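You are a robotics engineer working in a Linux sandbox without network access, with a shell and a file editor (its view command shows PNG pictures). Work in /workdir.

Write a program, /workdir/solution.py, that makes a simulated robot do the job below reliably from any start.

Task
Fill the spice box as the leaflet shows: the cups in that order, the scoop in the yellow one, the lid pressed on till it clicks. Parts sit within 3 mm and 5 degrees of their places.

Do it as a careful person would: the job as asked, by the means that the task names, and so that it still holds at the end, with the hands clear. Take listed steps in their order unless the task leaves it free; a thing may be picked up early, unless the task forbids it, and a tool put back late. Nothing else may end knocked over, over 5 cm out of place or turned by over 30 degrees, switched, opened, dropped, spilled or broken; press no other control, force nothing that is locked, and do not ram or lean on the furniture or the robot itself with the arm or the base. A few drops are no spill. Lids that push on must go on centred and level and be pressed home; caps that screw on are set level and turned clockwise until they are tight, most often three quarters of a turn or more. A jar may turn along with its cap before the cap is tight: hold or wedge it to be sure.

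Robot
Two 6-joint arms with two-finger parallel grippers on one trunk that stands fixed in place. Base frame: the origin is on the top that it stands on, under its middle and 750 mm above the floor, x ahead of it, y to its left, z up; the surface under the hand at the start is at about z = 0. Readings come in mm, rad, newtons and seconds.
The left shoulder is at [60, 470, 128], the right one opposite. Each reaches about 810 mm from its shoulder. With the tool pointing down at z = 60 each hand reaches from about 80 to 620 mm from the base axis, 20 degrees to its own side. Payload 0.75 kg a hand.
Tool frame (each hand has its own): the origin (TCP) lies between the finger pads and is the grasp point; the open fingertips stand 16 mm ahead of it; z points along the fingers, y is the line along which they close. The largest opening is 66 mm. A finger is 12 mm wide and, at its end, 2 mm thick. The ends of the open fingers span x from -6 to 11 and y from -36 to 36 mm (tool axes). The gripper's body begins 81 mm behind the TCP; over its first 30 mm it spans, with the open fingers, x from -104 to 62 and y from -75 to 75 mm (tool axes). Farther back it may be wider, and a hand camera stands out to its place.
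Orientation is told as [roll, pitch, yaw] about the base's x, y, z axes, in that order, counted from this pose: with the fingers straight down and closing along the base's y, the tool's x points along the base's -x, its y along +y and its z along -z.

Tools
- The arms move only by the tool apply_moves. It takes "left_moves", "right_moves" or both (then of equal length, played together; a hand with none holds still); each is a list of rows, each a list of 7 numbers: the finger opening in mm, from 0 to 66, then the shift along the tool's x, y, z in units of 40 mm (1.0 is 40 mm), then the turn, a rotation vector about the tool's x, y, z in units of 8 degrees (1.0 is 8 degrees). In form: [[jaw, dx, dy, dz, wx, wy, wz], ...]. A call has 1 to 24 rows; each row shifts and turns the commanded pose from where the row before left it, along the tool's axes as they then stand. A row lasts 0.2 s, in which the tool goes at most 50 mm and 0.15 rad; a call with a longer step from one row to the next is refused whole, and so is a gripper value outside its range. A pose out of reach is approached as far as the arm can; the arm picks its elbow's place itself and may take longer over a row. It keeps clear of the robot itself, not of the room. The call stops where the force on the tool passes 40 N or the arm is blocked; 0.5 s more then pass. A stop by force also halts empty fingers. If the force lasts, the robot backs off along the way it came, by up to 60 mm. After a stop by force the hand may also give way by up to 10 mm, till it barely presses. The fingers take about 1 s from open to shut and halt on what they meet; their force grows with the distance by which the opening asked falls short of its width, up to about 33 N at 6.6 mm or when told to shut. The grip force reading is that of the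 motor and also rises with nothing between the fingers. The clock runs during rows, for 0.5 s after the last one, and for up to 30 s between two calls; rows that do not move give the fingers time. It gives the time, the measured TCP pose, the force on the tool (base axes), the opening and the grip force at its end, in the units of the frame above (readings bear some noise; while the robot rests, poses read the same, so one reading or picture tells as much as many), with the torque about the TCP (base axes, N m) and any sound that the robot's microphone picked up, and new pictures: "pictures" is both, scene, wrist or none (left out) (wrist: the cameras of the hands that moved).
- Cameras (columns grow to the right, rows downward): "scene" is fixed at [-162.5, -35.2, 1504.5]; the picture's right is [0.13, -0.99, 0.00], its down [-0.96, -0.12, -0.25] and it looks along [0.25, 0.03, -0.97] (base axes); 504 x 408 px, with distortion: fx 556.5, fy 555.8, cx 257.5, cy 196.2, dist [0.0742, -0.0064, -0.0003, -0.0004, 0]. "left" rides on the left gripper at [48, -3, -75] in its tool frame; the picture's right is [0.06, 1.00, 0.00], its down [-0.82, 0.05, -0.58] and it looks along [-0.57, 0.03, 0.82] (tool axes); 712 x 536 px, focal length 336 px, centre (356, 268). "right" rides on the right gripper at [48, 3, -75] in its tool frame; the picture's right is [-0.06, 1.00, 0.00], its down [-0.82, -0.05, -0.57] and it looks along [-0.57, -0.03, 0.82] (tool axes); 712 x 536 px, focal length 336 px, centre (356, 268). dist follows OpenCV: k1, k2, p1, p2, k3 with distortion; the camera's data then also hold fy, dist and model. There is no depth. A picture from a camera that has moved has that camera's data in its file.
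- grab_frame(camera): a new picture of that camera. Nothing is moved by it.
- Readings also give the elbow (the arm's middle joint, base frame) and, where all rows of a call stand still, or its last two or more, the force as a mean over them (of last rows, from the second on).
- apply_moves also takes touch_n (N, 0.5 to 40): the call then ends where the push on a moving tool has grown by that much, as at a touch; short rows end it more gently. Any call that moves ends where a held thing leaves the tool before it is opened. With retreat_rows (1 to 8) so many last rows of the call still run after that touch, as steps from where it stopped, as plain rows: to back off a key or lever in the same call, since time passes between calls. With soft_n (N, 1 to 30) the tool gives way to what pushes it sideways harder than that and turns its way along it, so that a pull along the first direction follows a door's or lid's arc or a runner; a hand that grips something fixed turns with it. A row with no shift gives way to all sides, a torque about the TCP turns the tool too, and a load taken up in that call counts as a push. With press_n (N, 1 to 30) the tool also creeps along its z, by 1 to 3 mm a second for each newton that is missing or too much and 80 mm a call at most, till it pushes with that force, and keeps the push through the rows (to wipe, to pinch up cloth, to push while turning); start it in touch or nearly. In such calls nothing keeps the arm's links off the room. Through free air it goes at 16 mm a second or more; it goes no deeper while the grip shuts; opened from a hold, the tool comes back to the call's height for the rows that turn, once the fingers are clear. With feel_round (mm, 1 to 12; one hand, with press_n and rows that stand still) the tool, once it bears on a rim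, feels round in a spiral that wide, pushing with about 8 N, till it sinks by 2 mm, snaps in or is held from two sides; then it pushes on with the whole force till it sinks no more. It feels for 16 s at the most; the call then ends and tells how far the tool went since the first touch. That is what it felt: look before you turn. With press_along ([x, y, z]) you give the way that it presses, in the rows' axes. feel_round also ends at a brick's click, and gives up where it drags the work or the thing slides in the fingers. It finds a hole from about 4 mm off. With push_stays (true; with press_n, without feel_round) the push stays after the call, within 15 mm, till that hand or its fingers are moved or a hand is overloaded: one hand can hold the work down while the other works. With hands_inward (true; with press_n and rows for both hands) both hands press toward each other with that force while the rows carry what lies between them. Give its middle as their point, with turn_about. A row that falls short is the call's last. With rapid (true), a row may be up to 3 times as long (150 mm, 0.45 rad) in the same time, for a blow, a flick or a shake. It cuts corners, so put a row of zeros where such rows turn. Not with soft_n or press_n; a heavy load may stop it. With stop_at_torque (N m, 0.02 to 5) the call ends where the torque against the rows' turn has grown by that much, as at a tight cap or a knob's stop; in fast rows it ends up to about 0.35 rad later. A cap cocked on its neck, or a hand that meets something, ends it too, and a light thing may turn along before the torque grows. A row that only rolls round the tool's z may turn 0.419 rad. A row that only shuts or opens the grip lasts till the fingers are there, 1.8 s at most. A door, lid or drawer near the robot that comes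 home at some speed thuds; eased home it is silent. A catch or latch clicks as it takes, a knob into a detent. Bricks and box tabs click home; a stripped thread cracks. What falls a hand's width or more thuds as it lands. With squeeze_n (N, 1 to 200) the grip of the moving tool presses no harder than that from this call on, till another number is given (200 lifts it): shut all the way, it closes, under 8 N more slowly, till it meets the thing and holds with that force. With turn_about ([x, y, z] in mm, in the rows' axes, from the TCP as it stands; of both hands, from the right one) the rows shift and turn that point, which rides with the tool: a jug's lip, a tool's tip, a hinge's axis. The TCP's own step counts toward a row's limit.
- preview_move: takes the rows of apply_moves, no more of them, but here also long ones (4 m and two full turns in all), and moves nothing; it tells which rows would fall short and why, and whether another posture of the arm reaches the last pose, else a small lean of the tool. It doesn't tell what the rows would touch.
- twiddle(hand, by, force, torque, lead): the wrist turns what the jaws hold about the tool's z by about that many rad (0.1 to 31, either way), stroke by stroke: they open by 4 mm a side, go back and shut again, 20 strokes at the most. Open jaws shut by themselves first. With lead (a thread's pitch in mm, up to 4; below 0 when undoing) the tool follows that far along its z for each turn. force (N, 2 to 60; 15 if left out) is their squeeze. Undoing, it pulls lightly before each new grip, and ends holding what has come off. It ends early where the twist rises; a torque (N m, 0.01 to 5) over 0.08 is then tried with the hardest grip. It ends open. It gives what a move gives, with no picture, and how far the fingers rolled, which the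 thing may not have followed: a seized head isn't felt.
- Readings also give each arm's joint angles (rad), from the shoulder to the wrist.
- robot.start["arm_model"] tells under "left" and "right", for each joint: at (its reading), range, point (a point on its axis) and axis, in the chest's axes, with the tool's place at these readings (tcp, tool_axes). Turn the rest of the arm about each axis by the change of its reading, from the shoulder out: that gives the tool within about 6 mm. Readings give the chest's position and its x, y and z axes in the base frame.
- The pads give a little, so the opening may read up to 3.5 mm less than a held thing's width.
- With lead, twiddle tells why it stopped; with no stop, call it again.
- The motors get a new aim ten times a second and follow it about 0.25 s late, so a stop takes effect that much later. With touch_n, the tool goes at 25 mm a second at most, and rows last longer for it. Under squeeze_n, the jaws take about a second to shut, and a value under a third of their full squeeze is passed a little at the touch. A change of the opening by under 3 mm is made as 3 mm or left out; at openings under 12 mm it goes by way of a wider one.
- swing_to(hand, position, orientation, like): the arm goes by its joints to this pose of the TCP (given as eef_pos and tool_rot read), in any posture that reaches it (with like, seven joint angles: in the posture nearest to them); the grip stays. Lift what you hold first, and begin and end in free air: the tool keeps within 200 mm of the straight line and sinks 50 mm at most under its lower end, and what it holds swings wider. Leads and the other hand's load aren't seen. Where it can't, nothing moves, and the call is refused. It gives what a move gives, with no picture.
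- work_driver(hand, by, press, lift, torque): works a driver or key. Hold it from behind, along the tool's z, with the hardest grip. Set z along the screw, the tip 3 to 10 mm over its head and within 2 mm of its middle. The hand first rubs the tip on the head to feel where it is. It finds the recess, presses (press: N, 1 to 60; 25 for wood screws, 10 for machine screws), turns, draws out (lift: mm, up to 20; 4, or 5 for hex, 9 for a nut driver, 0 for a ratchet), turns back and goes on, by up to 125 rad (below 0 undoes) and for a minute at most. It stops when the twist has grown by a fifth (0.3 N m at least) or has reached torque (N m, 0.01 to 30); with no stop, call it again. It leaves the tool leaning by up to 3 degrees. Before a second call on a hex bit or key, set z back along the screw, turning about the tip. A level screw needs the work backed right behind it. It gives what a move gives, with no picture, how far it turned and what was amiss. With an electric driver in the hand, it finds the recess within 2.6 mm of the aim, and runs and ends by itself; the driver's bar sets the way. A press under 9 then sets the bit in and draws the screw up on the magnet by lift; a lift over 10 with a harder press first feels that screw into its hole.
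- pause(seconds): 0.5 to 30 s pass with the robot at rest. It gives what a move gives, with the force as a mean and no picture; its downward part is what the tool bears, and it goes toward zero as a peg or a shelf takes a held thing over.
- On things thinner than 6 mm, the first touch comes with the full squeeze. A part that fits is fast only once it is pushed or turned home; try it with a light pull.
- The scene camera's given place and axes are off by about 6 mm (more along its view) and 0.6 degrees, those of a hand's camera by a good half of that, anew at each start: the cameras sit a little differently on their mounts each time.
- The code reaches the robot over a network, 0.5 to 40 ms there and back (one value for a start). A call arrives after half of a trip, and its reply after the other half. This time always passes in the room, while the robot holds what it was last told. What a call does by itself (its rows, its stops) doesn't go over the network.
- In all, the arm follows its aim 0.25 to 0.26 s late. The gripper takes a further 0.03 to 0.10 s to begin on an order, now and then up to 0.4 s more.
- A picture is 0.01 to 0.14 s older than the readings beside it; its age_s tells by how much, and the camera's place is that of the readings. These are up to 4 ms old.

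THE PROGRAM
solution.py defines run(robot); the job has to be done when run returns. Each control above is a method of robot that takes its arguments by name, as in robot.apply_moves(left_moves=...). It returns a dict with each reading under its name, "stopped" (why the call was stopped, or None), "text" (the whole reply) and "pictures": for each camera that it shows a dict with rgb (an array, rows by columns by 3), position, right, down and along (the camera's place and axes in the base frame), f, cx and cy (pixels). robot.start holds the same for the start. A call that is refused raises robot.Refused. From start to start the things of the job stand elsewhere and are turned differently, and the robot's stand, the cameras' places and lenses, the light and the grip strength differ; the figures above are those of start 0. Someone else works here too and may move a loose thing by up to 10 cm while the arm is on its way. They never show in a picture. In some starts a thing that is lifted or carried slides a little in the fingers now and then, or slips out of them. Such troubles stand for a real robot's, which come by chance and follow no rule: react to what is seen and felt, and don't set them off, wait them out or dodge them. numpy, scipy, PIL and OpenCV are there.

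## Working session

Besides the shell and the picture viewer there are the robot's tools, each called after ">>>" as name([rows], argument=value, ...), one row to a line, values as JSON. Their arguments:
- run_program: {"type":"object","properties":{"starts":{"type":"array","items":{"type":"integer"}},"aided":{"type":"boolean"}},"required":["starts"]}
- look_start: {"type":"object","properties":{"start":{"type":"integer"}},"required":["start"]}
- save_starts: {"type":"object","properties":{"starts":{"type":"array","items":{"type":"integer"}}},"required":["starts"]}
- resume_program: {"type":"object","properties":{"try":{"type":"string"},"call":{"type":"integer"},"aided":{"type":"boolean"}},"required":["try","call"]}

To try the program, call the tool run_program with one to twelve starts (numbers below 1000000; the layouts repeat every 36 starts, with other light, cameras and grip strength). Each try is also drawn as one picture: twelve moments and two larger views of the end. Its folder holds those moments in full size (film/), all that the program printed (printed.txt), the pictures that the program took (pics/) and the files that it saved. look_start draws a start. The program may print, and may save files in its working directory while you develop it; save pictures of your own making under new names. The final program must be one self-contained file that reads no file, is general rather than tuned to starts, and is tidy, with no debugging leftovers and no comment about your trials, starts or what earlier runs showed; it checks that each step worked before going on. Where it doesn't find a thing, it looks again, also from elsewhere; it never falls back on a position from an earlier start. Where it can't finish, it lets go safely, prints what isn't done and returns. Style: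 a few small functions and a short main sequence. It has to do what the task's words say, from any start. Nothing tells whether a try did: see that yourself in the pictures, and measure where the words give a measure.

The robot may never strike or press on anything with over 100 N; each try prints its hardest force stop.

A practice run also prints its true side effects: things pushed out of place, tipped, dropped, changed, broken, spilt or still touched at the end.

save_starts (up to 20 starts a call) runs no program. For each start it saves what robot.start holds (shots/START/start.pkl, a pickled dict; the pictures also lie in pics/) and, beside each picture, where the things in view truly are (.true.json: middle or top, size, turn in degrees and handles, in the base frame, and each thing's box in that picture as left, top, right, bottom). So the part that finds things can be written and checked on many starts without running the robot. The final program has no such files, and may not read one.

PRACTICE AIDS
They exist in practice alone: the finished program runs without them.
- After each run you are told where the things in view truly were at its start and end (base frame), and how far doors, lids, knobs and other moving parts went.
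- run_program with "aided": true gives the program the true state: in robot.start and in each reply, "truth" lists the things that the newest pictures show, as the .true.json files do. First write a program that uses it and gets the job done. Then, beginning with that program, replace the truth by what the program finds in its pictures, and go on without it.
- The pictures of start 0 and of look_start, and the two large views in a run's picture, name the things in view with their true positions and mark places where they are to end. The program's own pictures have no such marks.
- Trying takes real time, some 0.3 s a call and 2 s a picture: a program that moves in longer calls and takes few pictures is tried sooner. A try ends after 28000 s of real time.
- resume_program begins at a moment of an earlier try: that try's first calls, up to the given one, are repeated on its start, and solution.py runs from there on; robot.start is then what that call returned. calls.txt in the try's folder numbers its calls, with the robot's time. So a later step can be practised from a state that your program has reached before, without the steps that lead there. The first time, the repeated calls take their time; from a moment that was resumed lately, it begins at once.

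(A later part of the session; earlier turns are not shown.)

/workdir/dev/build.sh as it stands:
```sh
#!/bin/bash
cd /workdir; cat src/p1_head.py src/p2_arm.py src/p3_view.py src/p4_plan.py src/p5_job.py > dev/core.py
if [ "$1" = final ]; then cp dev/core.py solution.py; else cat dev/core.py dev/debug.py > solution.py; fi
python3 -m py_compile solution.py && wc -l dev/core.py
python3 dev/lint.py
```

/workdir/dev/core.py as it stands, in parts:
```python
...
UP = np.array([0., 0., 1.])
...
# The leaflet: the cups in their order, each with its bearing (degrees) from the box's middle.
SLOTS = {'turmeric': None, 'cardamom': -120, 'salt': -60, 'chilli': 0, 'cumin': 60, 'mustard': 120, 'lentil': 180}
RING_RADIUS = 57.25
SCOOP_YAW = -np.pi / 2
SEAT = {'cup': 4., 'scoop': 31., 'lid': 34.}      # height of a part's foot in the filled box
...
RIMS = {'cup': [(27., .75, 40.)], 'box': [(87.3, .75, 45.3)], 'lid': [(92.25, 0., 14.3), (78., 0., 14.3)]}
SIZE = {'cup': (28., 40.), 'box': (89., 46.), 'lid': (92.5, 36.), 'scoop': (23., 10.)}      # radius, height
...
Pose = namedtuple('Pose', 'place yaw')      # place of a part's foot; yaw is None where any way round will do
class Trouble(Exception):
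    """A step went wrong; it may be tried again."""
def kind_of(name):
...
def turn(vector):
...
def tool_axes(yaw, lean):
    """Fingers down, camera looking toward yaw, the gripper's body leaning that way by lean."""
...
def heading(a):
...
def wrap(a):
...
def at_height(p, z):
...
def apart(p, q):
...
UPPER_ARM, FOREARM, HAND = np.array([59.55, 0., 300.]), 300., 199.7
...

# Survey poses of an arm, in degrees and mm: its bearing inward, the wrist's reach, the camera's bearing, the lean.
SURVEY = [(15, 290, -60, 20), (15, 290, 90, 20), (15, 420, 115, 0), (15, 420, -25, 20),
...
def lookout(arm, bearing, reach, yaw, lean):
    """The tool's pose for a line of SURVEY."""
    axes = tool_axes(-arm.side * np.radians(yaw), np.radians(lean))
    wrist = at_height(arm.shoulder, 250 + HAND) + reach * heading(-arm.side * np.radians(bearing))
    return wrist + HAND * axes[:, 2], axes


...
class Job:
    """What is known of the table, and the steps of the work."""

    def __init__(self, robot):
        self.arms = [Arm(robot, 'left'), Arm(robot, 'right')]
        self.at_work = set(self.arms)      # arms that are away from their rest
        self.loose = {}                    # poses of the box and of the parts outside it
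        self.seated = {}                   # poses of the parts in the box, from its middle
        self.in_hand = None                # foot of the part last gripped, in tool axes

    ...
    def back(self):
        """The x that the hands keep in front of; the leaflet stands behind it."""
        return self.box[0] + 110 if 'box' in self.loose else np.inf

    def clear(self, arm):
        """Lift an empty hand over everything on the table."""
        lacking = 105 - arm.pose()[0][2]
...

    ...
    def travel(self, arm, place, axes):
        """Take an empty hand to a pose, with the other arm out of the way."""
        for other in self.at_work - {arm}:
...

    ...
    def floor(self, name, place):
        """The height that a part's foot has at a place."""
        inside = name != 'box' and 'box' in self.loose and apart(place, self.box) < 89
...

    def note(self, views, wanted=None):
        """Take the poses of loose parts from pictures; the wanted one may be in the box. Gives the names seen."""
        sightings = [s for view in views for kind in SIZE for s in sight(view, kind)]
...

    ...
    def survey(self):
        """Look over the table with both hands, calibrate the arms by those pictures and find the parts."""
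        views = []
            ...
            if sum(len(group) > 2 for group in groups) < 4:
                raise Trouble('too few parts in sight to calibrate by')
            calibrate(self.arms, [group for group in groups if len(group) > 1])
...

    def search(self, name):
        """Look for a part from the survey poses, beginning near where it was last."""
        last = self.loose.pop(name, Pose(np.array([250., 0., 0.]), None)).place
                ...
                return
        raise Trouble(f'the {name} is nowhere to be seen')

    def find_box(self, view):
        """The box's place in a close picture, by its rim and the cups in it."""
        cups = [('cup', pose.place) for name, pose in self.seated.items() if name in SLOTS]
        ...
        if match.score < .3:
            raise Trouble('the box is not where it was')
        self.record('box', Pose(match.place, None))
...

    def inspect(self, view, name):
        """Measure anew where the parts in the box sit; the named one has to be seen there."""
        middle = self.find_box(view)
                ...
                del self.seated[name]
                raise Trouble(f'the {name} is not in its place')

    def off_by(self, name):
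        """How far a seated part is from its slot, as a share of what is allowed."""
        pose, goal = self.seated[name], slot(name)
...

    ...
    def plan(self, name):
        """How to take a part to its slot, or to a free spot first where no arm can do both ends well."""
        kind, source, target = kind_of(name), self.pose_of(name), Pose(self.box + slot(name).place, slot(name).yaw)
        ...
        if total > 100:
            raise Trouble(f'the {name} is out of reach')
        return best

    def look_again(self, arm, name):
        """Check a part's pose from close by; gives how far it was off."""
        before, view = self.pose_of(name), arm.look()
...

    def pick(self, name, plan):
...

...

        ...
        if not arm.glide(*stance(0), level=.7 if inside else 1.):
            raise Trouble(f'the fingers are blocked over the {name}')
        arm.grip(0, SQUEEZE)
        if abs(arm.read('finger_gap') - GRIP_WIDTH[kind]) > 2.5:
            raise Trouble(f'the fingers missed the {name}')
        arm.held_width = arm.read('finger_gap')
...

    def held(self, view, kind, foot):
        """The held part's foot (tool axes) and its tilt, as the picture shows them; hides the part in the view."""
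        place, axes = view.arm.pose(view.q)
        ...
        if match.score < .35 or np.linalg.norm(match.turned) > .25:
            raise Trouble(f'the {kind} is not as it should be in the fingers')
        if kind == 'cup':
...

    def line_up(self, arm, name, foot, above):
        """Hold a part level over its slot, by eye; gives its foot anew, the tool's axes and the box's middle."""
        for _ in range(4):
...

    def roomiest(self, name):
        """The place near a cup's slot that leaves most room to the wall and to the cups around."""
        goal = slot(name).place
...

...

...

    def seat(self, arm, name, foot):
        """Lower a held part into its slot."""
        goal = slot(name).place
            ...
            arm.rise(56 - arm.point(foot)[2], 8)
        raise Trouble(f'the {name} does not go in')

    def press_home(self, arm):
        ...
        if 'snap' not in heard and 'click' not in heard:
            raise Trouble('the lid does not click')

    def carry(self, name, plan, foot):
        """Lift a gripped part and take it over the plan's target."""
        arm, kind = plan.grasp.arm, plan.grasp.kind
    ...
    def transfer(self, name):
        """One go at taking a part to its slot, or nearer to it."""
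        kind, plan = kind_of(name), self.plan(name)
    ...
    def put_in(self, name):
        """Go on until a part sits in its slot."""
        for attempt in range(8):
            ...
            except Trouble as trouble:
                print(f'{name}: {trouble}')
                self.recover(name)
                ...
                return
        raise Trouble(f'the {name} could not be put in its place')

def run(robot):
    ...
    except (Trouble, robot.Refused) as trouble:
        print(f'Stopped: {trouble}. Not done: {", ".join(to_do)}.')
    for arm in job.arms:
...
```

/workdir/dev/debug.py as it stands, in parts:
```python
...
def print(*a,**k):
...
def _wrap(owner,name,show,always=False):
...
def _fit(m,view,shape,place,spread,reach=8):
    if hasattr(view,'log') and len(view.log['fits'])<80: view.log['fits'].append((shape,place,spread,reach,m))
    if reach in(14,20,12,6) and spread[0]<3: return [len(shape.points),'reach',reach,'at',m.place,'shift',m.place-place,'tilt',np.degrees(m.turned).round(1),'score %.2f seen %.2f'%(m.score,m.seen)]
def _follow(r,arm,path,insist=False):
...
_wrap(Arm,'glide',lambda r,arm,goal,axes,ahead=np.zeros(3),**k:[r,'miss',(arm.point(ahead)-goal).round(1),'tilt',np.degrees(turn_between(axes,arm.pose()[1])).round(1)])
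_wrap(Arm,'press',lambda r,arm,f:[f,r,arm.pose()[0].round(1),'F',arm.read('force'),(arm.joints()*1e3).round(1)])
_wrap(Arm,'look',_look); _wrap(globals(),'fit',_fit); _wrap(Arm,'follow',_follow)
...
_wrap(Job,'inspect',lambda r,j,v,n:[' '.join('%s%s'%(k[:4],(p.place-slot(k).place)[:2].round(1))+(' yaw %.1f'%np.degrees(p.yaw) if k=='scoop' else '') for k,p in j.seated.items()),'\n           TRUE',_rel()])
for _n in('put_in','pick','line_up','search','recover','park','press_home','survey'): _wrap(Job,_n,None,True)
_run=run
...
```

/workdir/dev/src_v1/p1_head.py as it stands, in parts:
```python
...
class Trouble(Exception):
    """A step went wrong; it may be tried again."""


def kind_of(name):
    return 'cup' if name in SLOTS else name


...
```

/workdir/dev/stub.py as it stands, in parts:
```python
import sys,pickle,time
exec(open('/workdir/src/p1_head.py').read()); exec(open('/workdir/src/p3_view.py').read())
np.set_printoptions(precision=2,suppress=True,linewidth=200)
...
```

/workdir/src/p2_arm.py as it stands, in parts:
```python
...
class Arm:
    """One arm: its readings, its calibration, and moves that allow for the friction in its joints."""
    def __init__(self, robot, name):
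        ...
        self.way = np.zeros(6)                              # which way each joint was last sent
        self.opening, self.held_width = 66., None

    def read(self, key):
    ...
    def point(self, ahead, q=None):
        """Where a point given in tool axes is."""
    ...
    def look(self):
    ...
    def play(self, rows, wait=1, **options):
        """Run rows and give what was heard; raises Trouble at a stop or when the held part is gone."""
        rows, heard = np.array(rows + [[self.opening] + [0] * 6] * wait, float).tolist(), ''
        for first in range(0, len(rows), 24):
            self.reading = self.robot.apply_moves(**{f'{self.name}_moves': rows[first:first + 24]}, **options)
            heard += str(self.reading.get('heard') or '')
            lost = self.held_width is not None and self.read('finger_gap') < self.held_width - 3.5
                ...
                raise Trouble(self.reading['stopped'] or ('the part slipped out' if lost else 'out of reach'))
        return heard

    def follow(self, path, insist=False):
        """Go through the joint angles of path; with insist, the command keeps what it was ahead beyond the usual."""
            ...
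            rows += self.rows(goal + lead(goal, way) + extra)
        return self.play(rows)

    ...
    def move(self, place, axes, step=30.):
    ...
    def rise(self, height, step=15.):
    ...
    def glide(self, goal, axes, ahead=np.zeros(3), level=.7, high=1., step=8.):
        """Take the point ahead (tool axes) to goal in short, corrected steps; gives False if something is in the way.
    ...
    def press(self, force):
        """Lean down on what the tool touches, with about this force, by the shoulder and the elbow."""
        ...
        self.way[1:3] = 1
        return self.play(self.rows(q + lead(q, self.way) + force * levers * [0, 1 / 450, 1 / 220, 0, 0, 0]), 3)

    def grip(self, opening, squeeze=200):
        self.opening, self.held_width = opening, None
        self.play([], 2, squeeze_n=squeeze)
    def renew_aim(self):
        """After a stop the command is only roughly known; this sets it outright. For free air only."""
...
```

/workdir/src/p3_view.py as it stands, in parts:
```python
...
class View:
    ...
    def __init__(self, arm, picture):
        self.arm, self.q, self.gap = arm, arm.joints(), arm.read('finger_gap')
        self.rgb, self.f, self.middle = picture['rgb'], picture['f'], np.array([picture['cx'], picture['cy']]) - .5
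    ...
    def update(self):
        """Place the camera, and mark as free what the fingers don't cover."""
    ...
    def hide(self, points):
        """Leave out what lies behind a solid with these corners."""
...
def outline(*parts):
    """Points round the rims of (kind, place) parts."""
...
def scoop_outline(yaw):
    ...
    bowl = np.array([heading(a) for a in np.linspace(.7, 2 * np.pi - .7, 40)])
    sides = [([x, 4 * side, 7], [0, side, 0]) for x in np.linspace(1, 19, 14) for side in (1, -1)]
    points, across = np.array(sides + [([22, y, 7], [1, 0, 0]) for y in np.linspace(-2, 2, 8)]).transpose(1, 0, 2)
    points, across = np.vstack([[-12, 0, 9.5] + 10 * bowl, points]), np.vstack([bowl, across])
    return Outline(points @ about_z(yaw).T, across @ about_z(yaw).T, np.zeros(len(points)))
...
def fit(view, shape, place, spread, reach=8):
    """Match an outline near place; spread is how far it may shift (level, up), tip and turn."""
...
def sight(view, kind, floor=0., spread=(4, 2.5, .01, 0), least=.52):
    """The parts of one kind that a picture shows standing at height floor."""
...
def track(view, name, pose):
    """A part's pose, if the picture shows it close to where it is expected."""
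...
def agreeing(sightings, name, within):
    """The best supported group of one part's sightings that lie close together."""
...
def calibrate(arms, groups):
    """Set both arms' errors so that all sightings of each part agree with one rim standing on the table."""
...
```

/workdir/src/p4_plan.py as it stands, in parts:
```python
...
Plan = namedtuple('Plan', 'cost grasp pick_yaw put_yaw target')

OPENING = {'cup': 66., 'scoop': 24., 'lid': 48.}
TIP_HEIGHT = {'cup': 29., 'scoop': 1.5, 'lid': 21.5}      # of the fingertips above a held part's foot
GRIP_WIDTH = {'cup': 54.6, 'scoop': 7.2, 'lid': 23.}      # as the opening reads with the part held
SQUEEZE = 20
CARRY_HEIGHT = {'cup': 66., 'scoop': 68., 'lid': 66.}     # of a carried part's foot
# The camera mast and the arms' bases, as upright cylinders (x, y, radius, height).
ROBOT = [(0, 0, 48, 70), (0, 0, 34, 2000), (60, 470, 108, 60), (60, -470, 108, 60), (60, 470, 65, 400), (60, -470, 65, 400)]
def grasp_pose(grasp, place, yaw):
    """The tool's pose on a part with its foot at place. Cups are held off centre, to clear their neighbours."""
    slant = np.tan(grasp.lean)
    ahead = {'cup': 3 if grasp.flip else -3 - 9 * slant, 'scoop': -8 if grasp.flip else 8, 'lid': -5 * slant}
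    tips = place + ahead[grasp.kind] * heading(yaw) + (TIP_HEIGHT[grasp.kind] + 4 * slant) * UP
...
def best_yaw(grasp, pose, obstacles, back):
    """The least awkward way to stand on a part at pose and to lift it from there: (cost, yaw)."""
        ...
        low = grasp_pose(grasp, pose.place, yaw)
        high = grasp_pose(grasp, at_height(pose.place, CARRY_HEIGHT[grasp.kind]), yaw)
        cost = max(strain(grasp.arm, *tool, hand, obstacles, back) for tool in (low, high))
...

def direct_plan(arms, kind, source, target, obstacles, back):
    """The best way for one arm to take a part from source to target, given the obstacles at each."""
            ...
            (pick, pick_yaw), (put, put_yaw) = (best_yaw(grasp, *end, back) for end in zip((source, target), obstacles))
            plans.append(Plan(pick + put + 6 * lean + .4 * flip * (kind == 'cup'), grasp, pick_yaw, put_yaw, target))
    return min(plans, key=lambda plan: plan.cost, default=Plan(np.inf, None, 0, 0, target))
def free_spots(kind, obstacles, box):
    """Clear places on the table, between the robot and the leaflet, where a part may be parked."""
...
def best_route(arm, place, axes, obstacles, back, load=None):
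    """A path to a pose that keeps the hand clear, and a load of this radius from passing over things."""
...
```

View /workdir/pics/show.png

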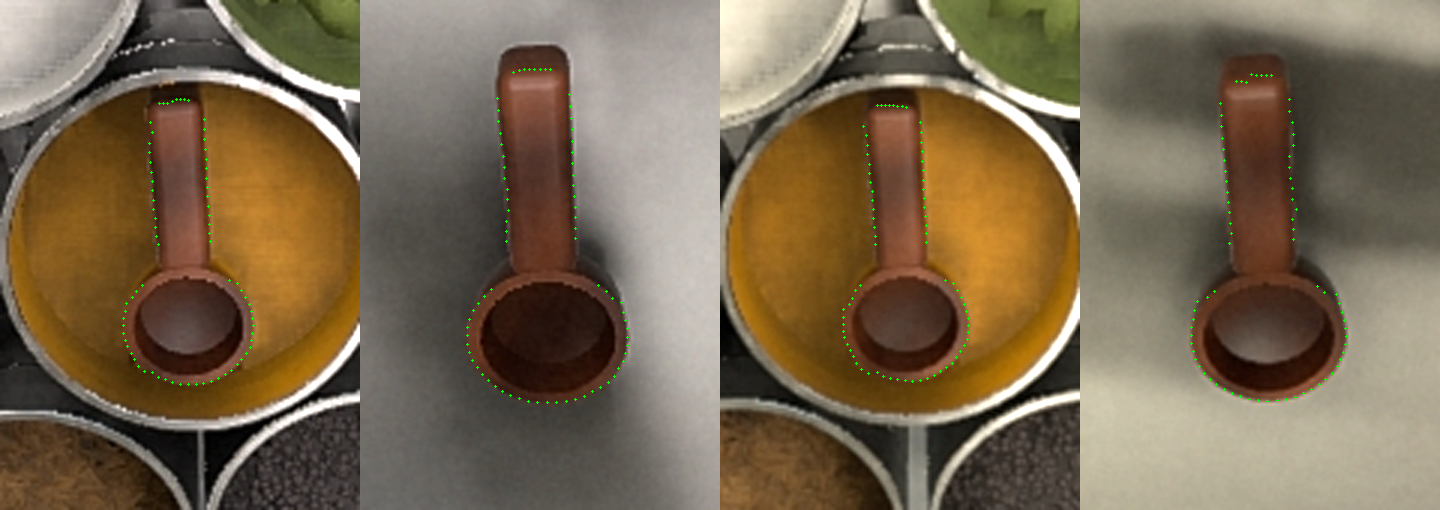

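```bash
cd /workdir && cp -r src dev/src_v2 && python3 - <<'E'
def sub(p,*pairs):
    p='/workdir/src/'+p; s=open(p).read()
    for a,b in zip(pairs[::2],pairs[1::2]):
        assert s.count(a)==1,(p,a,s.count(a)); s=s.replace(a,b)
    open(p,'w').write(s)
sub('p2_arm.py',
"        self.opening, self.held_width = 66., None\n","        self.opening, self.held_width, self.heard = 66., None, ''\n",
'''"""Run rows and give what was heard; raises Trouble at a stop or when the held part is gone."""
        rows, heard = np.array(rows + [[self.opening] + [0] * 6] * wait, float).tolist(), \'\'''','''"""Run rows; raises Trouble at a stop or when the held part is gone."""
        rows = np.array(rows + [[self.opening] + [0] * 6] * wait, float).tolist()''',
"            heard += str(","            self.heard += str(",
"        return heard\n","",
"        return self.play(rows)","        self.play(rows)",
"        return self.play(self.rows(","        self.play(self.rows(",
"        self.opening, self.held_width = opening, None","        self.opening, self.held_width, self.heard = opening, None, ''")
sub('p3_view.py',
"[([x, 4 * side, 7], [0, side, 0])","[([x, 4 * side, 7.5], [0, side, 0])",
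"[([22, y, 7], [1, 0, 0])","[([21.5, y, 7.5], [1, 0, 0])",
"[-12, 0, 9.5] + 10 * bowl","[-12.5, 0, 10] + 10 * bowl")
sub('p4_plan.py',
"""OPENING = {'cup': 66., 'scoop': 24., 'lid': 48.}
TIP_HEIGHT = {'cup': 29., 'scoop': 1.5, 'lid': 21.5}      # of the fingertips above a held part's foot
GRIP_WIDTH = {'cup': 54.6, 'scoop': 7.2, 'lid': 23.}      # as the opening reads with the part held
SQUEEZE = 20
CARRY_HEIGHT = {'cup': 66., 'scoop': 68., 'lid': 66.}     # of a carried part's foot
""","""# For each kind of grasp ('rim' is inside a cup): the opening on the way there and on the part,
# the height of the fingertips above the part's foot, and the squeeze in N.
OPENING = {'cup': 66., 'scoop': 24., 'lid': 48., 'rim': 28.}
GRIP_WIDTH = {'cup': 54.6, 'scoop': 7.2, 'lid': 23., 'rim': 44.}
TIP_HEIGHT = {'cup': 29., 'scoop': 1.5, 'lid': 21.5, 'rim': 34.}
SQUEEZE = {'cup': 20, 'scoop': 20, 'lid': 200}
CARRY_HEIGHT = 66.      # of a carried part's foot
""",
"'lid': -5 * slant}","'lid': -5 * slant, 'rim': 1}",
"at_height(pose.place, CARRY_HEIGHT[grasp.kind])","at_height(pose.place, CARRY_HEIGHT)",
"def direct_plan(arms, kind, source, target, obstacles, back):","def direct_plan(arms, kind, source, target, obstacles, back, lean_cost=6):",
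"pick + put + 6 * lean","pick + put + lean_cost * lean")
E
cat > src/p5_job.py <<'E'

# ---------------------------------------------------------------- the job

# Survey poses of an arm, in degrees and mm: its bearing inward, the wrist's reach, the camera's bearing, the lean.
SURVEY = [(15, 290, -60, 20), (15, 290, 90, 20), (15, 420, 115, 0), (15, 420, -25, 20),
          (45, 420, 5, 20), (45, 420, 145, 0), (45, 290, 120, 20), (45, 290, -30, 20),
          (70, 290, -5, 20), (70, 290, 145, 20), (70, 420, 170, 0), (70, 420, 30, 20)]
REST = (5, 330, 5, 0)
PARTS = [*SLOTS, 'scoop', 'lid']
LAST_CUP = list(SLOTS)[-1]


def lookout(arm, bearing, reach, yaw, lean):
    """The tool's pose for a line of SURVEY."""
    axes = tool_axes(-arm.side * np.radians(yaw), np.radians(lean))
    wrist = at_height(arm.shoulder, 250 + HAND) + reach * heading(-arm.side * np.radians(bearing))
    return wrist + HAND * axes[:, 2], axes


def slot(name):
    """A part's pose in the filled box, from the middle of the box's foot.

    The yaw of a ring cup is the hand's: toward that middle, with one finger turned clear of the cup before it.
    """
    seat = SEAT[kind_of(name)] * UP
    if SLOTS.get(name) is None:
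        return Pose(seat, SCOOP_YAW if name == 'scoop' else None)
    bearing = np.radians(SLOTS[name])
    return Pose(seat + RING_RADIUS * heading(bearing), bearing + np.radians(180 if name == LAST_CUP else 189))


class Job:
    """What is known of the table, and the steps of the work."""

    def __init__(self, robot):
        self.arms = [Arm(robot, 'left'), Arm(robot, 'right')]
        self.at_work = set(self.arms)      # arms that are away from their rest
        self.loose = {}                    # poses of the box and of the parts outside it
        self.seated = {}                   # poses of the parts in the box, from its middle
        self.lost = {'box', *PARTS}        # what has to be looked for
        self.in_hand = None                # the name, the plan and the foot (tool axes) of the part last gripped

    # -- getting about

    @property
    def box(self):
        return self.loose['box'].place

    def obstacles(self, *but):
        parts = [(*pose.place[:2], *np.add(SIZE[kind_of(name)], [100 * (name in self.lost), 0]))
                 for name, pose in self.loose.items() if name not in but]
        return np.array(ROBOT + parts, float)

    def back(self):
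        """The x that the hands keep in front of; the leaflet stands behind it."""
        return self.box[0] + 110 if 'box' in self.loose else np.inf

    def clear(self, arm):
        """Lift an empty hand over everything on the table."""
        lacking = 105 - arm.pose()[0][2]
        if lacking > 10:
            arm.rise(lacking)
        if arm.opening < 66:
            arm.grip(66)
        arm.renew_aim()

    def rest(self, arm):
        if arm in self.at_work:
            self.clear(arm)
            arm.follow(best_route(arm, *lookout(arm, *REST), self.obstacles(), self.back()))
            self.at_work.discard(arm)

    def travel(self, arm, place, axes):
        """Take an empty hand to a pose, with the other arm out of the way."""
        for other in self.at_work - {arm}:
            self.rest(other)
        self.at_work.add(arm)
        self.clear(arm)
        arm.follow(best_route(arm, place, axes, self.obstacles(), self.back()))

    # -- finding things

    def floor(self, name, place):
        """The height that a part's foot has at a place."""
        inside = name != 'box' and 'box' in self.loose and apart(place, self.box) < 89
        return SEAT[kind_of(name)] if inside else 0.

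    def record(self, name, pose):
        self.loose[name] = Pose(at_height(pose.place, self.floor(name, pose.place)), pose.yaw if name == 'scoop' else None)
        self.seated.pop(name, None)
        self.lost.discard(name)

    def pose_of(self, name):
        if name in self.seated:
            return Pose(self.box + self.seated[name].place, self.seated[name].yaw)
        return self.loose[name]

    def note(self, views, wanted=None):
        """Take the poses of loose parts from pictures; the wanted one may be in the box. Gives the names seen."""
        sightings = [s for view in views for kind in SIZE for s in sight(view, kind)]
        if wanted in PARTS:
            sightings += [s for view in views for s in sight(view, kind_of(wanted), SEAT[kind_of(wanted)])]
        sightings = [s for s in sightings if abs(s.pose.place[2] - self.floor(s.name, s.pose.place)) < 7]
        seen = set()
        for name in {s.name for s in sightings} - set(self.seated):
            group = agreeing(sightings, name, 6)
            best = max(group, key=lambda s: s.match.score * s.match.seen / np.linalg.norm(s.view.place - s.pose.place))
            if best.match.score > .6 or len(group) > 1:
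                self.record(name, best.pose)
                seen.add(name)
        return seen

    def survey(self):
        """Look over the table with both hands, calibrate the arms by those pictures and find the parts."""
        views = []
        for arm in self.arms:
            for line in SURVEY:
                self.travel(arm, *lookout(arm, *line))
                views.append(arm.look())
        for kinds, spread, within in ((('cup', 'lid'), (15, 15, .06, 0), 70), (RIMS, (4, 2.5, .01, 0), 8)):
            sightings = [s for view in views for kind in kinds for s in sight(view, kind, 0., spread)]
            groups = [agreeing(sightings, name, within) for name in (*SLOTS, 'lid', 'box')]
            if sum(len(group) > 2 for group in groups) < 4:
                raise Trouble('too few parts in sight to calibrate by')
            calibrate(self.arms, [group for group in groups if len(group) > 1])
            for view in views:
                view.update()
        self.note(views)

    def search(self, name):
        """Look for a part from the survey poses, beginning near where it was last."""
        last = self.loose[name].place if name in self.loose else np.array([250., 0., 0.])
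        lookouts = [(arm, *lookout(arm, *line)) for arm in self.arms for line in SURVEY]
        for arm, place, axes in sorted(lookouts, key=lambda l: apart(l[1] - 60 * l[2][:, 0], last)):
            self.travel(arm, place, axes)
            if name in self.note([arm.look()], name):
                return
        raise Trouble(f'the {name} is nowhere to be seen')

    def find_box(self, view):
        """The box's place in a close picture, by its rim and the cups in it."""
        parts = [('box', np.zeros(3))] + [('cup', pose.place) for name, pose in self.seated.items() if name in SLOTS]
        rough = fit(view, outline(*parts), self.box, (2.5, 1, .002, 0), 14).place
        matches = [fit(view, outline(part), rough, (1.5, 1, 0, 0)) for part in parts]
        weights = [max(match.score - .33, 0) * match.seen ** 2 * SIZE[kind][0] for match, (kind, _) in zip(matches, parts)]
        if sum(weights) < .5:
            self.lost.add('box')
            raise Trouble('the box is not where it was')
        middle = np.average([match.place for match in matches], 0, weights)
        self.record('box', Pose(middle, None))
        return middle

    def inspect(self, view, name):
        """Measure anew where the parts in the box sit; the named one has to be seen there."""
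        middle = self.find_box(view)
        rim = fit(view, outline(('box', np.zeros(3))), middle, (1, 1, 0, 0), 6)
        middle = (middle + 2 * rim.place) / 3 if rim.score > .4 else middle
        for part, pose in list(self.seated.items()):
            found = track(view, part, Pose(middle + pose.place, pose.yaw))
            if found:
                self.seated[part] = Pose(at_height(found.place - middle, pose.place[2]), found.yaw)
            elif part == name:
                self.record(name, self.pose_of(name))
                self.lost.add(name)
                raise Trouble(f'the {name} is not in its place')

    def look_again(self, arm, name):
        """Check a part's pose from close by; gives how far it was off."""
        before, view = self.pose_of(name), arm.look()
        if name in self.seated:
            self.inspect(view, name)
        else:
            seen, found = self.note([view]), track(view, name, before)
            if found:
                self.record(name, found)
            elif name not in seen:
                self.lost.add(name)
                return np.inf
        after = self.pose_of(name)
        return apart(before.place, after.place) + (20 * abs(wrap(after.yaw - before.yaw)) if name == 'scoop' else 0)

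    # -- places in the box

    def goal(self, name):
        """Where a part is to sit, from the box's middle; the scoop goes halfway with the cup that it lies in."""
        return slot(name).place + (at_height(self.seated['turmeric'].place, 0) / 2 if name == 'scoop' else 0)

    def off_by(self, name):
        """How far a seated part is from its slot, as a share of what is allowed."""
        pose = self.seated[name]
        turned = abs(wrap(pose.yaw - SCOOP_YAW)) if name == 'scoop' else 0
        return max(apart(pose.place, self.goal(name)) / 3, turned / np.radians(5))

    def roomiest(self, name):
        """The place near a cup's slot that leaves most room to the wall and to the cups around."""
        goal = slot(name).place
        others = np.array([pose.place[:2] for part, pose in self.seated.items() if part != name]).reshape(-1, 2)

        def merit(shift):
            place = goal[:2] + shift
            room = min(58.5 - np.hypot(*place), *(np.hypot(*(others - place).T) - 56), 1.2)
            return room - .25 * np.hypot(*shift)

        return goal + at_height(max(product(np.arange(-2, 2.1, .25), repeat=2), key=merit), 0)

    # -- handling

    def plan(self, name):
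        """How to take a part to its slot, or to a free spot first where no arm can do both ends well."""
        kind, source, target = kind_of(name), self.pose_of(name), Pose(self.box + slot(name).place, slot(name).yaw)
        at_source = self.obstacles(name, 'box' if source.place[2] else None)
        at_box, around, lean_cost = self.obstacles(name, 'box'), self.obstacles(name), 40 if name == LAST_CUP else 6
        best = direct_plan(self.arms, kind, source, target, (at_source, at_box), self.back(), lean_cost)
        total = best.cost
        if total > 12 and name not in self.seated:
            for place in free_spots(kind, around, self.box):
                spot = Pose(place, target.yaw if kind == 'scoop' else None)
                first = direct_plan(self.arms, kind, source, spot, (at_source, around), self.back())
                cost = first.cost + 8 + (apart(place, source.place) + apart(place, target.place)) / 200
                if cost < total:
                    cost += direct_plan(self.arms, kind, spot, target, (around, at_box), self.back(), lean_cost).cost
                    best, total = (first, cost) if cost < total else (best, total)
        if total > 100:
            raise Trouble(f'the {name} is out of reach')
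        return best

    def approach(self, name, plan):
        """Bring the fingers down to a part, looking twice on the way; gives False if it isn't where the plan had it."""
        grasp, arm, kind = plan.grasp, plan.grasp.arm, plan.grasp.kind

        def stance(above):
            pose = Pose(self.box + slot(name).place, None) if kind == 'rim' else self.pose_of(name)
            yaw = pose.yaw + grasp.flip if kind == 'scoop' else plan.pick_yaw
            place, axes = grasp_pose(grasp, pose.place, yaw)
            return place + above * UP, axes

        floor = self.pose_of(name).place[2]
        self.travel(arm, *stance(110 - stance(0)[0][2]))
        if self.look_again(arm, name) > 15:
            return False
        arm.move(*stance(max(SIZE[kind_of(name)][1], 46 - floor if floor else 0) - TIP_HEIGHT[kind] + 16), step=14)
        if self.look_again(arm, name) > 5:
            return False
        opening = min(OPENING[kind], GRIP_WIDTH[kind] + 7) if floor and kind != 'lid' else OPENING[kind]
        if opening < 66:
            arm.grip(opening)
        if not arm.glide(*stance(0), level=.7 if floor else 1.):
            raise Trouble(f'the fingers are blocked over the {name}')
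        return True

    def grip(self, name, plan):
        """Shut the fingers on a part; gives its foot in tool axes."""
        arm, kind, pose = plan.grasp.arm, plan.grasp.kind, self.pose_of(name)
        self.in_hand = name, plan, None
        arm.grip(0, SQUEEZE[kind])
        if abs(arm.read('finger_gap') - GRIP_WIDTH[kind]) > 2.5:
            raise Trouble(f'the fingers missed the {name}')
        arm.held_width, (place, axes) = arm.read('finger_gap'), arm.pose()
        self.in_hand = name, plan, (pose.place - place) @ axes * [1, 0, 1]
        self.record(name, pose)
        return self.in_hand[2]

    def carry(self, name, plan, foot):
        """Lift a gripped part and take it over the plan's target."""
        arm, axes = plan.grasp.arm, tool_axes(plan.put_yaw, plan.grasp.lean)
        arm.rise(CARRY_HEIGHT - arm.point(foot)[2])
        arm.renew_aim()
        place = at_height(plan.target.place, CARRY_HEIGHT) - axes @ foot
        arm.follow(best_route(arm, place, axes, self.obstacles(name), self.back(), SIZE[kind_of(name)][0]))
        arm.move(place - (CARRY_HEIGHT - 55) * UP, axes, 8)

    def park(self, name, plan, foot):
        """Set a gripped part on the free spot that is the plan's target."""
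        arm, axes = plan.grasp.arm, tool_axes(plan.put_yaw, plan.grasp.lean)
        self.carry(name, plan, foot)
        arm.move(plan.target.place + 14 * UP - axes @ foot, axes, 10)
        arm.glide(plan.target.place, axes, foot, level=3)
        arm.grip(OPENING[plan.grasp.kind])
        self.record(name, Pose(plan.target.place, plan.put_yaw - plan.grasp.flip))

    def line_up(self, arm, name, foot):
        """Hold a part level over its slot, by eye; gives its foot anew, the tool's axes and the box's middle."""
        for _ in range(4):
            view = arm.look()
            foot, tilt = held(view, kind_of(name), foot)
            middle, axes = self.find_box(view), turn(-tilt) @ arm.pose()[1]
            target = middle + at_height(slot(name).place, 54)
            if np.linalg.norm(tilt) < .03 and apart(target, arm.point(foot)) < 5:
                break
            arm.move(target - axes @ foot, axes, 6)
        return foot, axes, middle

    def seat(self, arm, name, foot):
        """Lower a held part into its slot."""
        goal = self.goal(name) + .5 * UP
        entry = at_height(self.roomiest(name) if name in SLOTS else goal, 37)
        for _ in range(3):
            foot, axes, middle = self.line_up(arm, name, foot)
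            if arm.glide(middle + entry, axes, foot, high=2.5, step=6) and arm.glide(middle + goal, axes, foot, .8):
                return
            arm.rise(56 - arm.point(foot)[2], 8)
        raise Trouble(f'the {name} does not go in')

    def transfer(self, name):
        """One go at taking a part to its slot, or nearer to it."""
        plan, was_seated = self.plan(name), name in self.seated
        if not self.approach(name, plan):
            return
        arm, foot = plan.grasp.arm, self.grip(name, plan)
        if was_seated:
            for above in (3, .5):
                arm.glide(self.box + self.goal(name) + above * UP, tool_axes(plan.put_yaw, plan.grasp.lean), foot)
        elif plan.target.place[2]:
            self.carry(name, plan, foot)
            self.seat(arm, name, foot)
        else:
            self.park(name, plan, foot)
            return
        if name == 'lid':
            press_home(arm)
        arm.grip(GRIP_WIDTH[plan.grasp.kind] + 5.5)
        del self.loose[name]
        self.seated[name] = slot(name)
        self.clear(arm)
        if name != 'lid':
            self.inspect(arm.look(), name)

    def nudge(self, name):
        """Slide a seated cup to its slot by spreading the fingers inside its rim."""
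        off = self.seated[name].place - slot(name).place
        place = Pose(self.box + slot(name).place, np.arctan2(off[1], off[0]) + np.pi / 2)
        plan = direct_plan(self.arms, 'rim', place, place, [self.obstacles('box')] * 2, self.back())
        if self.approach(name, plan):
            arm = plan.grasp.arm
            arm.grip(GRIP_WIDTH['rim'])
            arm.grip(OPENING['rim'])
            self.clear(arm)
            self.inspect(arm.look(), name)

    def recover(self):
        """After trouble: park what a hand still holds; what it has lost has to be looked for."""
        for arm in (arm for arm in self.arms if arm.opening == 0):
            name, plan, foot = self.in_hand
            if arm.held_width is None:
                arm.grip(GRIP_WIDTH[plan.grasp.kind] + 5.5)
                self.record(name, Pose(arm.pose()[0], 0.))
                self.lost.add(name)
                continue
            around, choices = self.obstacles(name), []
            for place in free_spots(plan.grasp.kind, around, self.box):
                cost, yaw = best_yaw(plan.grasp, Pose(place, None), around, self.back())
                choices.append(Plan(cost + apart(place, arm.pose()[0]) / 100, plan.grasp, 0, yaw, Pose(place, None)))
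            self.park(name, min(choices, key=lambda choice: choice.cost), foot)

    def next_step(self, name, leeway):
        """What has to be done next for a part to sit in the box, and those before it; None if nothing."""
        missing = [part for part in ('box', *self.seated, name) if part in self.lost]
        if missing:
            return self.search, missing[0]
        if name not in self.seated:
            return self.transfer, name
        covered = {'scoop': ['turmeric'], 'lid': PARTS}.get(name, [])
        worst = max((part for part in self.seated if part not in covered), key=self.off_by, default=None)
        if worst and self.off_by(worst) > leeway:
            return self.nudge if worst in SLOTS else self.transfer, worst

    def put_in(self, name):
        """Go on until a part sits in its slot."""
        for attempt in range(14):
            try:
                self.recover()
                step = self.next_step(name, .62 if attempt < 5 else .9)
                if step is None:
                    return
                step[0](step[1])
            except Trouble as trouble:
                print(f'{name}: {trouble}')
        raise Trouble(f'the {name} could not be put in its place')

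    def withdraw(self):
        """Put down whatever is held and take both hands away."""
        for _ in range(3):
            try:
                self.recover()
                for arm in self.arms:
                    self.rest(arm)
                return
            except Trouble as trouble:
                print(f'withdrawing: {trouble}')


def held(view, kind, foot):
    """The held part's foot (tool axes) and its tilt, as the picture shows them; hides the part in the view."""
    place, axes = view.arm.pose(view.q)
    if kind == 'scoop':
        return foot, np.zeros(3)
    shape = outline((kind, np.zeros(3)))
    match = fit(view, shape, place + axes @ foot, (2, 3, .06, 0), 20)
    if match.score < .33 or np.linalg.norm(match.turned) > .25:
        raise Trouble(f'the {kind} is not as it should be in the fingers')
    if kind == 'cup':
        body = np.vstack([shape.points, shape.points * [1, 1, 0]]) * [1.08, 1.08, 1]
        view.hide(match.place + body @ turn(match.turned).T)
    return (match.place - place) @ axes, match.turned


def press_home(arm):
    """Press the held lid down, harder and harder, till it clicks."""
    for force in range(6, 36, 3):
        if 'snap' in arm.heard or 'click' in arm.heard:
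            arm.press(0)
            return
        arm.press(force)
    raise Trouble('the lid does not click')


def run(robot):
    job, to_do = Job(robot), list(PARTS)
    try:
        job.survey()
        while to_do:
            job.put_in(to_do[0])
            to_do.pop(0)
    except (Trouble, robot.Refused) as trouble:
        print(f'Stopped: {trouble}. Not done: {", ".join(to_do)}.')
    job.withdraw()
E
python3 - <<'E'
p='/workdir/dev/debug.py'; s=open(p).read()
s=s.replace("for _n in('put_in','pick','line_up','search','recover','park','press_home','survey'): _wrap(Job,_n,None,True)","for _n in('put_in','approach','line_up','search','park','nudge','survey'): _wrap(Job,_n,None,True)")
s=s.replace("[f,r,arm.pose()","[f,arm.heard,arm.pose()")
s=s.replace("    if reach in(14,20,12,6) and spread[0]<3: return","    if reach in(14,20,6) and spread[0]<3 or reach==8 and len(shape.points)==96: return")
open(p,'w').write(s)
E
dev/build.sh
```

```text
1077 dev/core.py
```

```bash
cd /workdir && cat > dev/sub.py <<'E'
def sub(p,*pairs):
    p='/workdir/src/'+p; s=open(p).read()
    for a,b in zip(pairs[::2],pairs[1::2]):
        assert s.count(a)==1,(p,a,s.count(a)); s=s.replace(a,b)
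    open(p,'w').write(s)
E
cd dev && python3 - <<'E'
from sub import sub
sub('p1_head.py','''    """A step went wrong; it may be tried again."""
''','''    """A step went wrong; it may be tried again."""


class Failure(Exception):
    """The job can't be finished."""
''')
sub('p5_job.py',
"raise Trouble('too few parts","raise Failure('too few parts",
"""            if name in self.note([arm.look()], name):
                return
        raise Trouble(f'the {name} is nowhere to be seen')""","""            if name in self.note([arm.look()], name):
                break
        else:
            raise Failure(f'the {name} is nowhere to be seen')
        place, yaw = self.loose[name]
        if name not in ('box', 'lid') and apart(place, self.box + slot(name).place) < 6:
            self.seated[name] = Pose(self.loose.pop(name).place - self.box, yaw)""",
"raise Trouble(f'the {name} is out of reach')","raise Failure(f'the {name} is out of reach')",
"raise Trouble(f'the {name} could not be put","raise Failure(f'the {name} could not be put",
"""        missing = [part for part in ('box', *self.seated, name) if part in self.lost]
        if missing:
            return self.search, missing[0]
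        if name not in self.seated:
            return self.transfer, name
""","""        for part in ('box', *PARTS[:PARTS.index(name) + 1]):
            if part in self.lost:
                return self.search, part
            if part != 'box' and part not in self.seated:
                return self.transfer, part
""",
"""    for force in range(6, 36, 3):
        if 'snap' in arm.heard or 'click' in arm.heard:
            arm.press(0)
            return
        arm.press(force)
    raise Trouble('the lid does not click')""","""    def clicked():
        return 'snap' in arm.heard or 'click' in arm.heard

    for force in range(6, 36, 3):
        if not clicked():
            arm.press(force)
    arm.press(0)
    if not clicked():
        raise Trouble('the lid does not click')""",
"except (Trouble, robot.Refused) as trouble:\n        print(f'Stopped: {trouble}.","except (Trouble, Failure, robot.Refused) as reason:\n        print(f'Stopped: {reason}.")
E
cd .. && dev/build.sh; cat > dev/sum.sh <<'E'
#!/bin/bash
# sum.sh RUN : one-screen summary of a batch
for d in /workdir/runs/$1_start*; do echo "== $(basename $d) plans: $(grep -c ' plan ' $d/out.txt) nudges: $(grep -c '> nudge' $d/out.txt) parks: $(grep -c '> park' $d/out.txt) searches: $(grep -c '> search' $d/out.txt) snap at: $(grep -m1 -o 'press [0-9]* snap' $d/out.txt)"; grep -E "PRINT|END|Error" $d/out.txt | cut -c1-220 | sed 's/  */ /g; s/ 0\. *\]/]/g'; done
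E
chmod +x dev/sum.sh
```

```text
1088 dev/core.py
```

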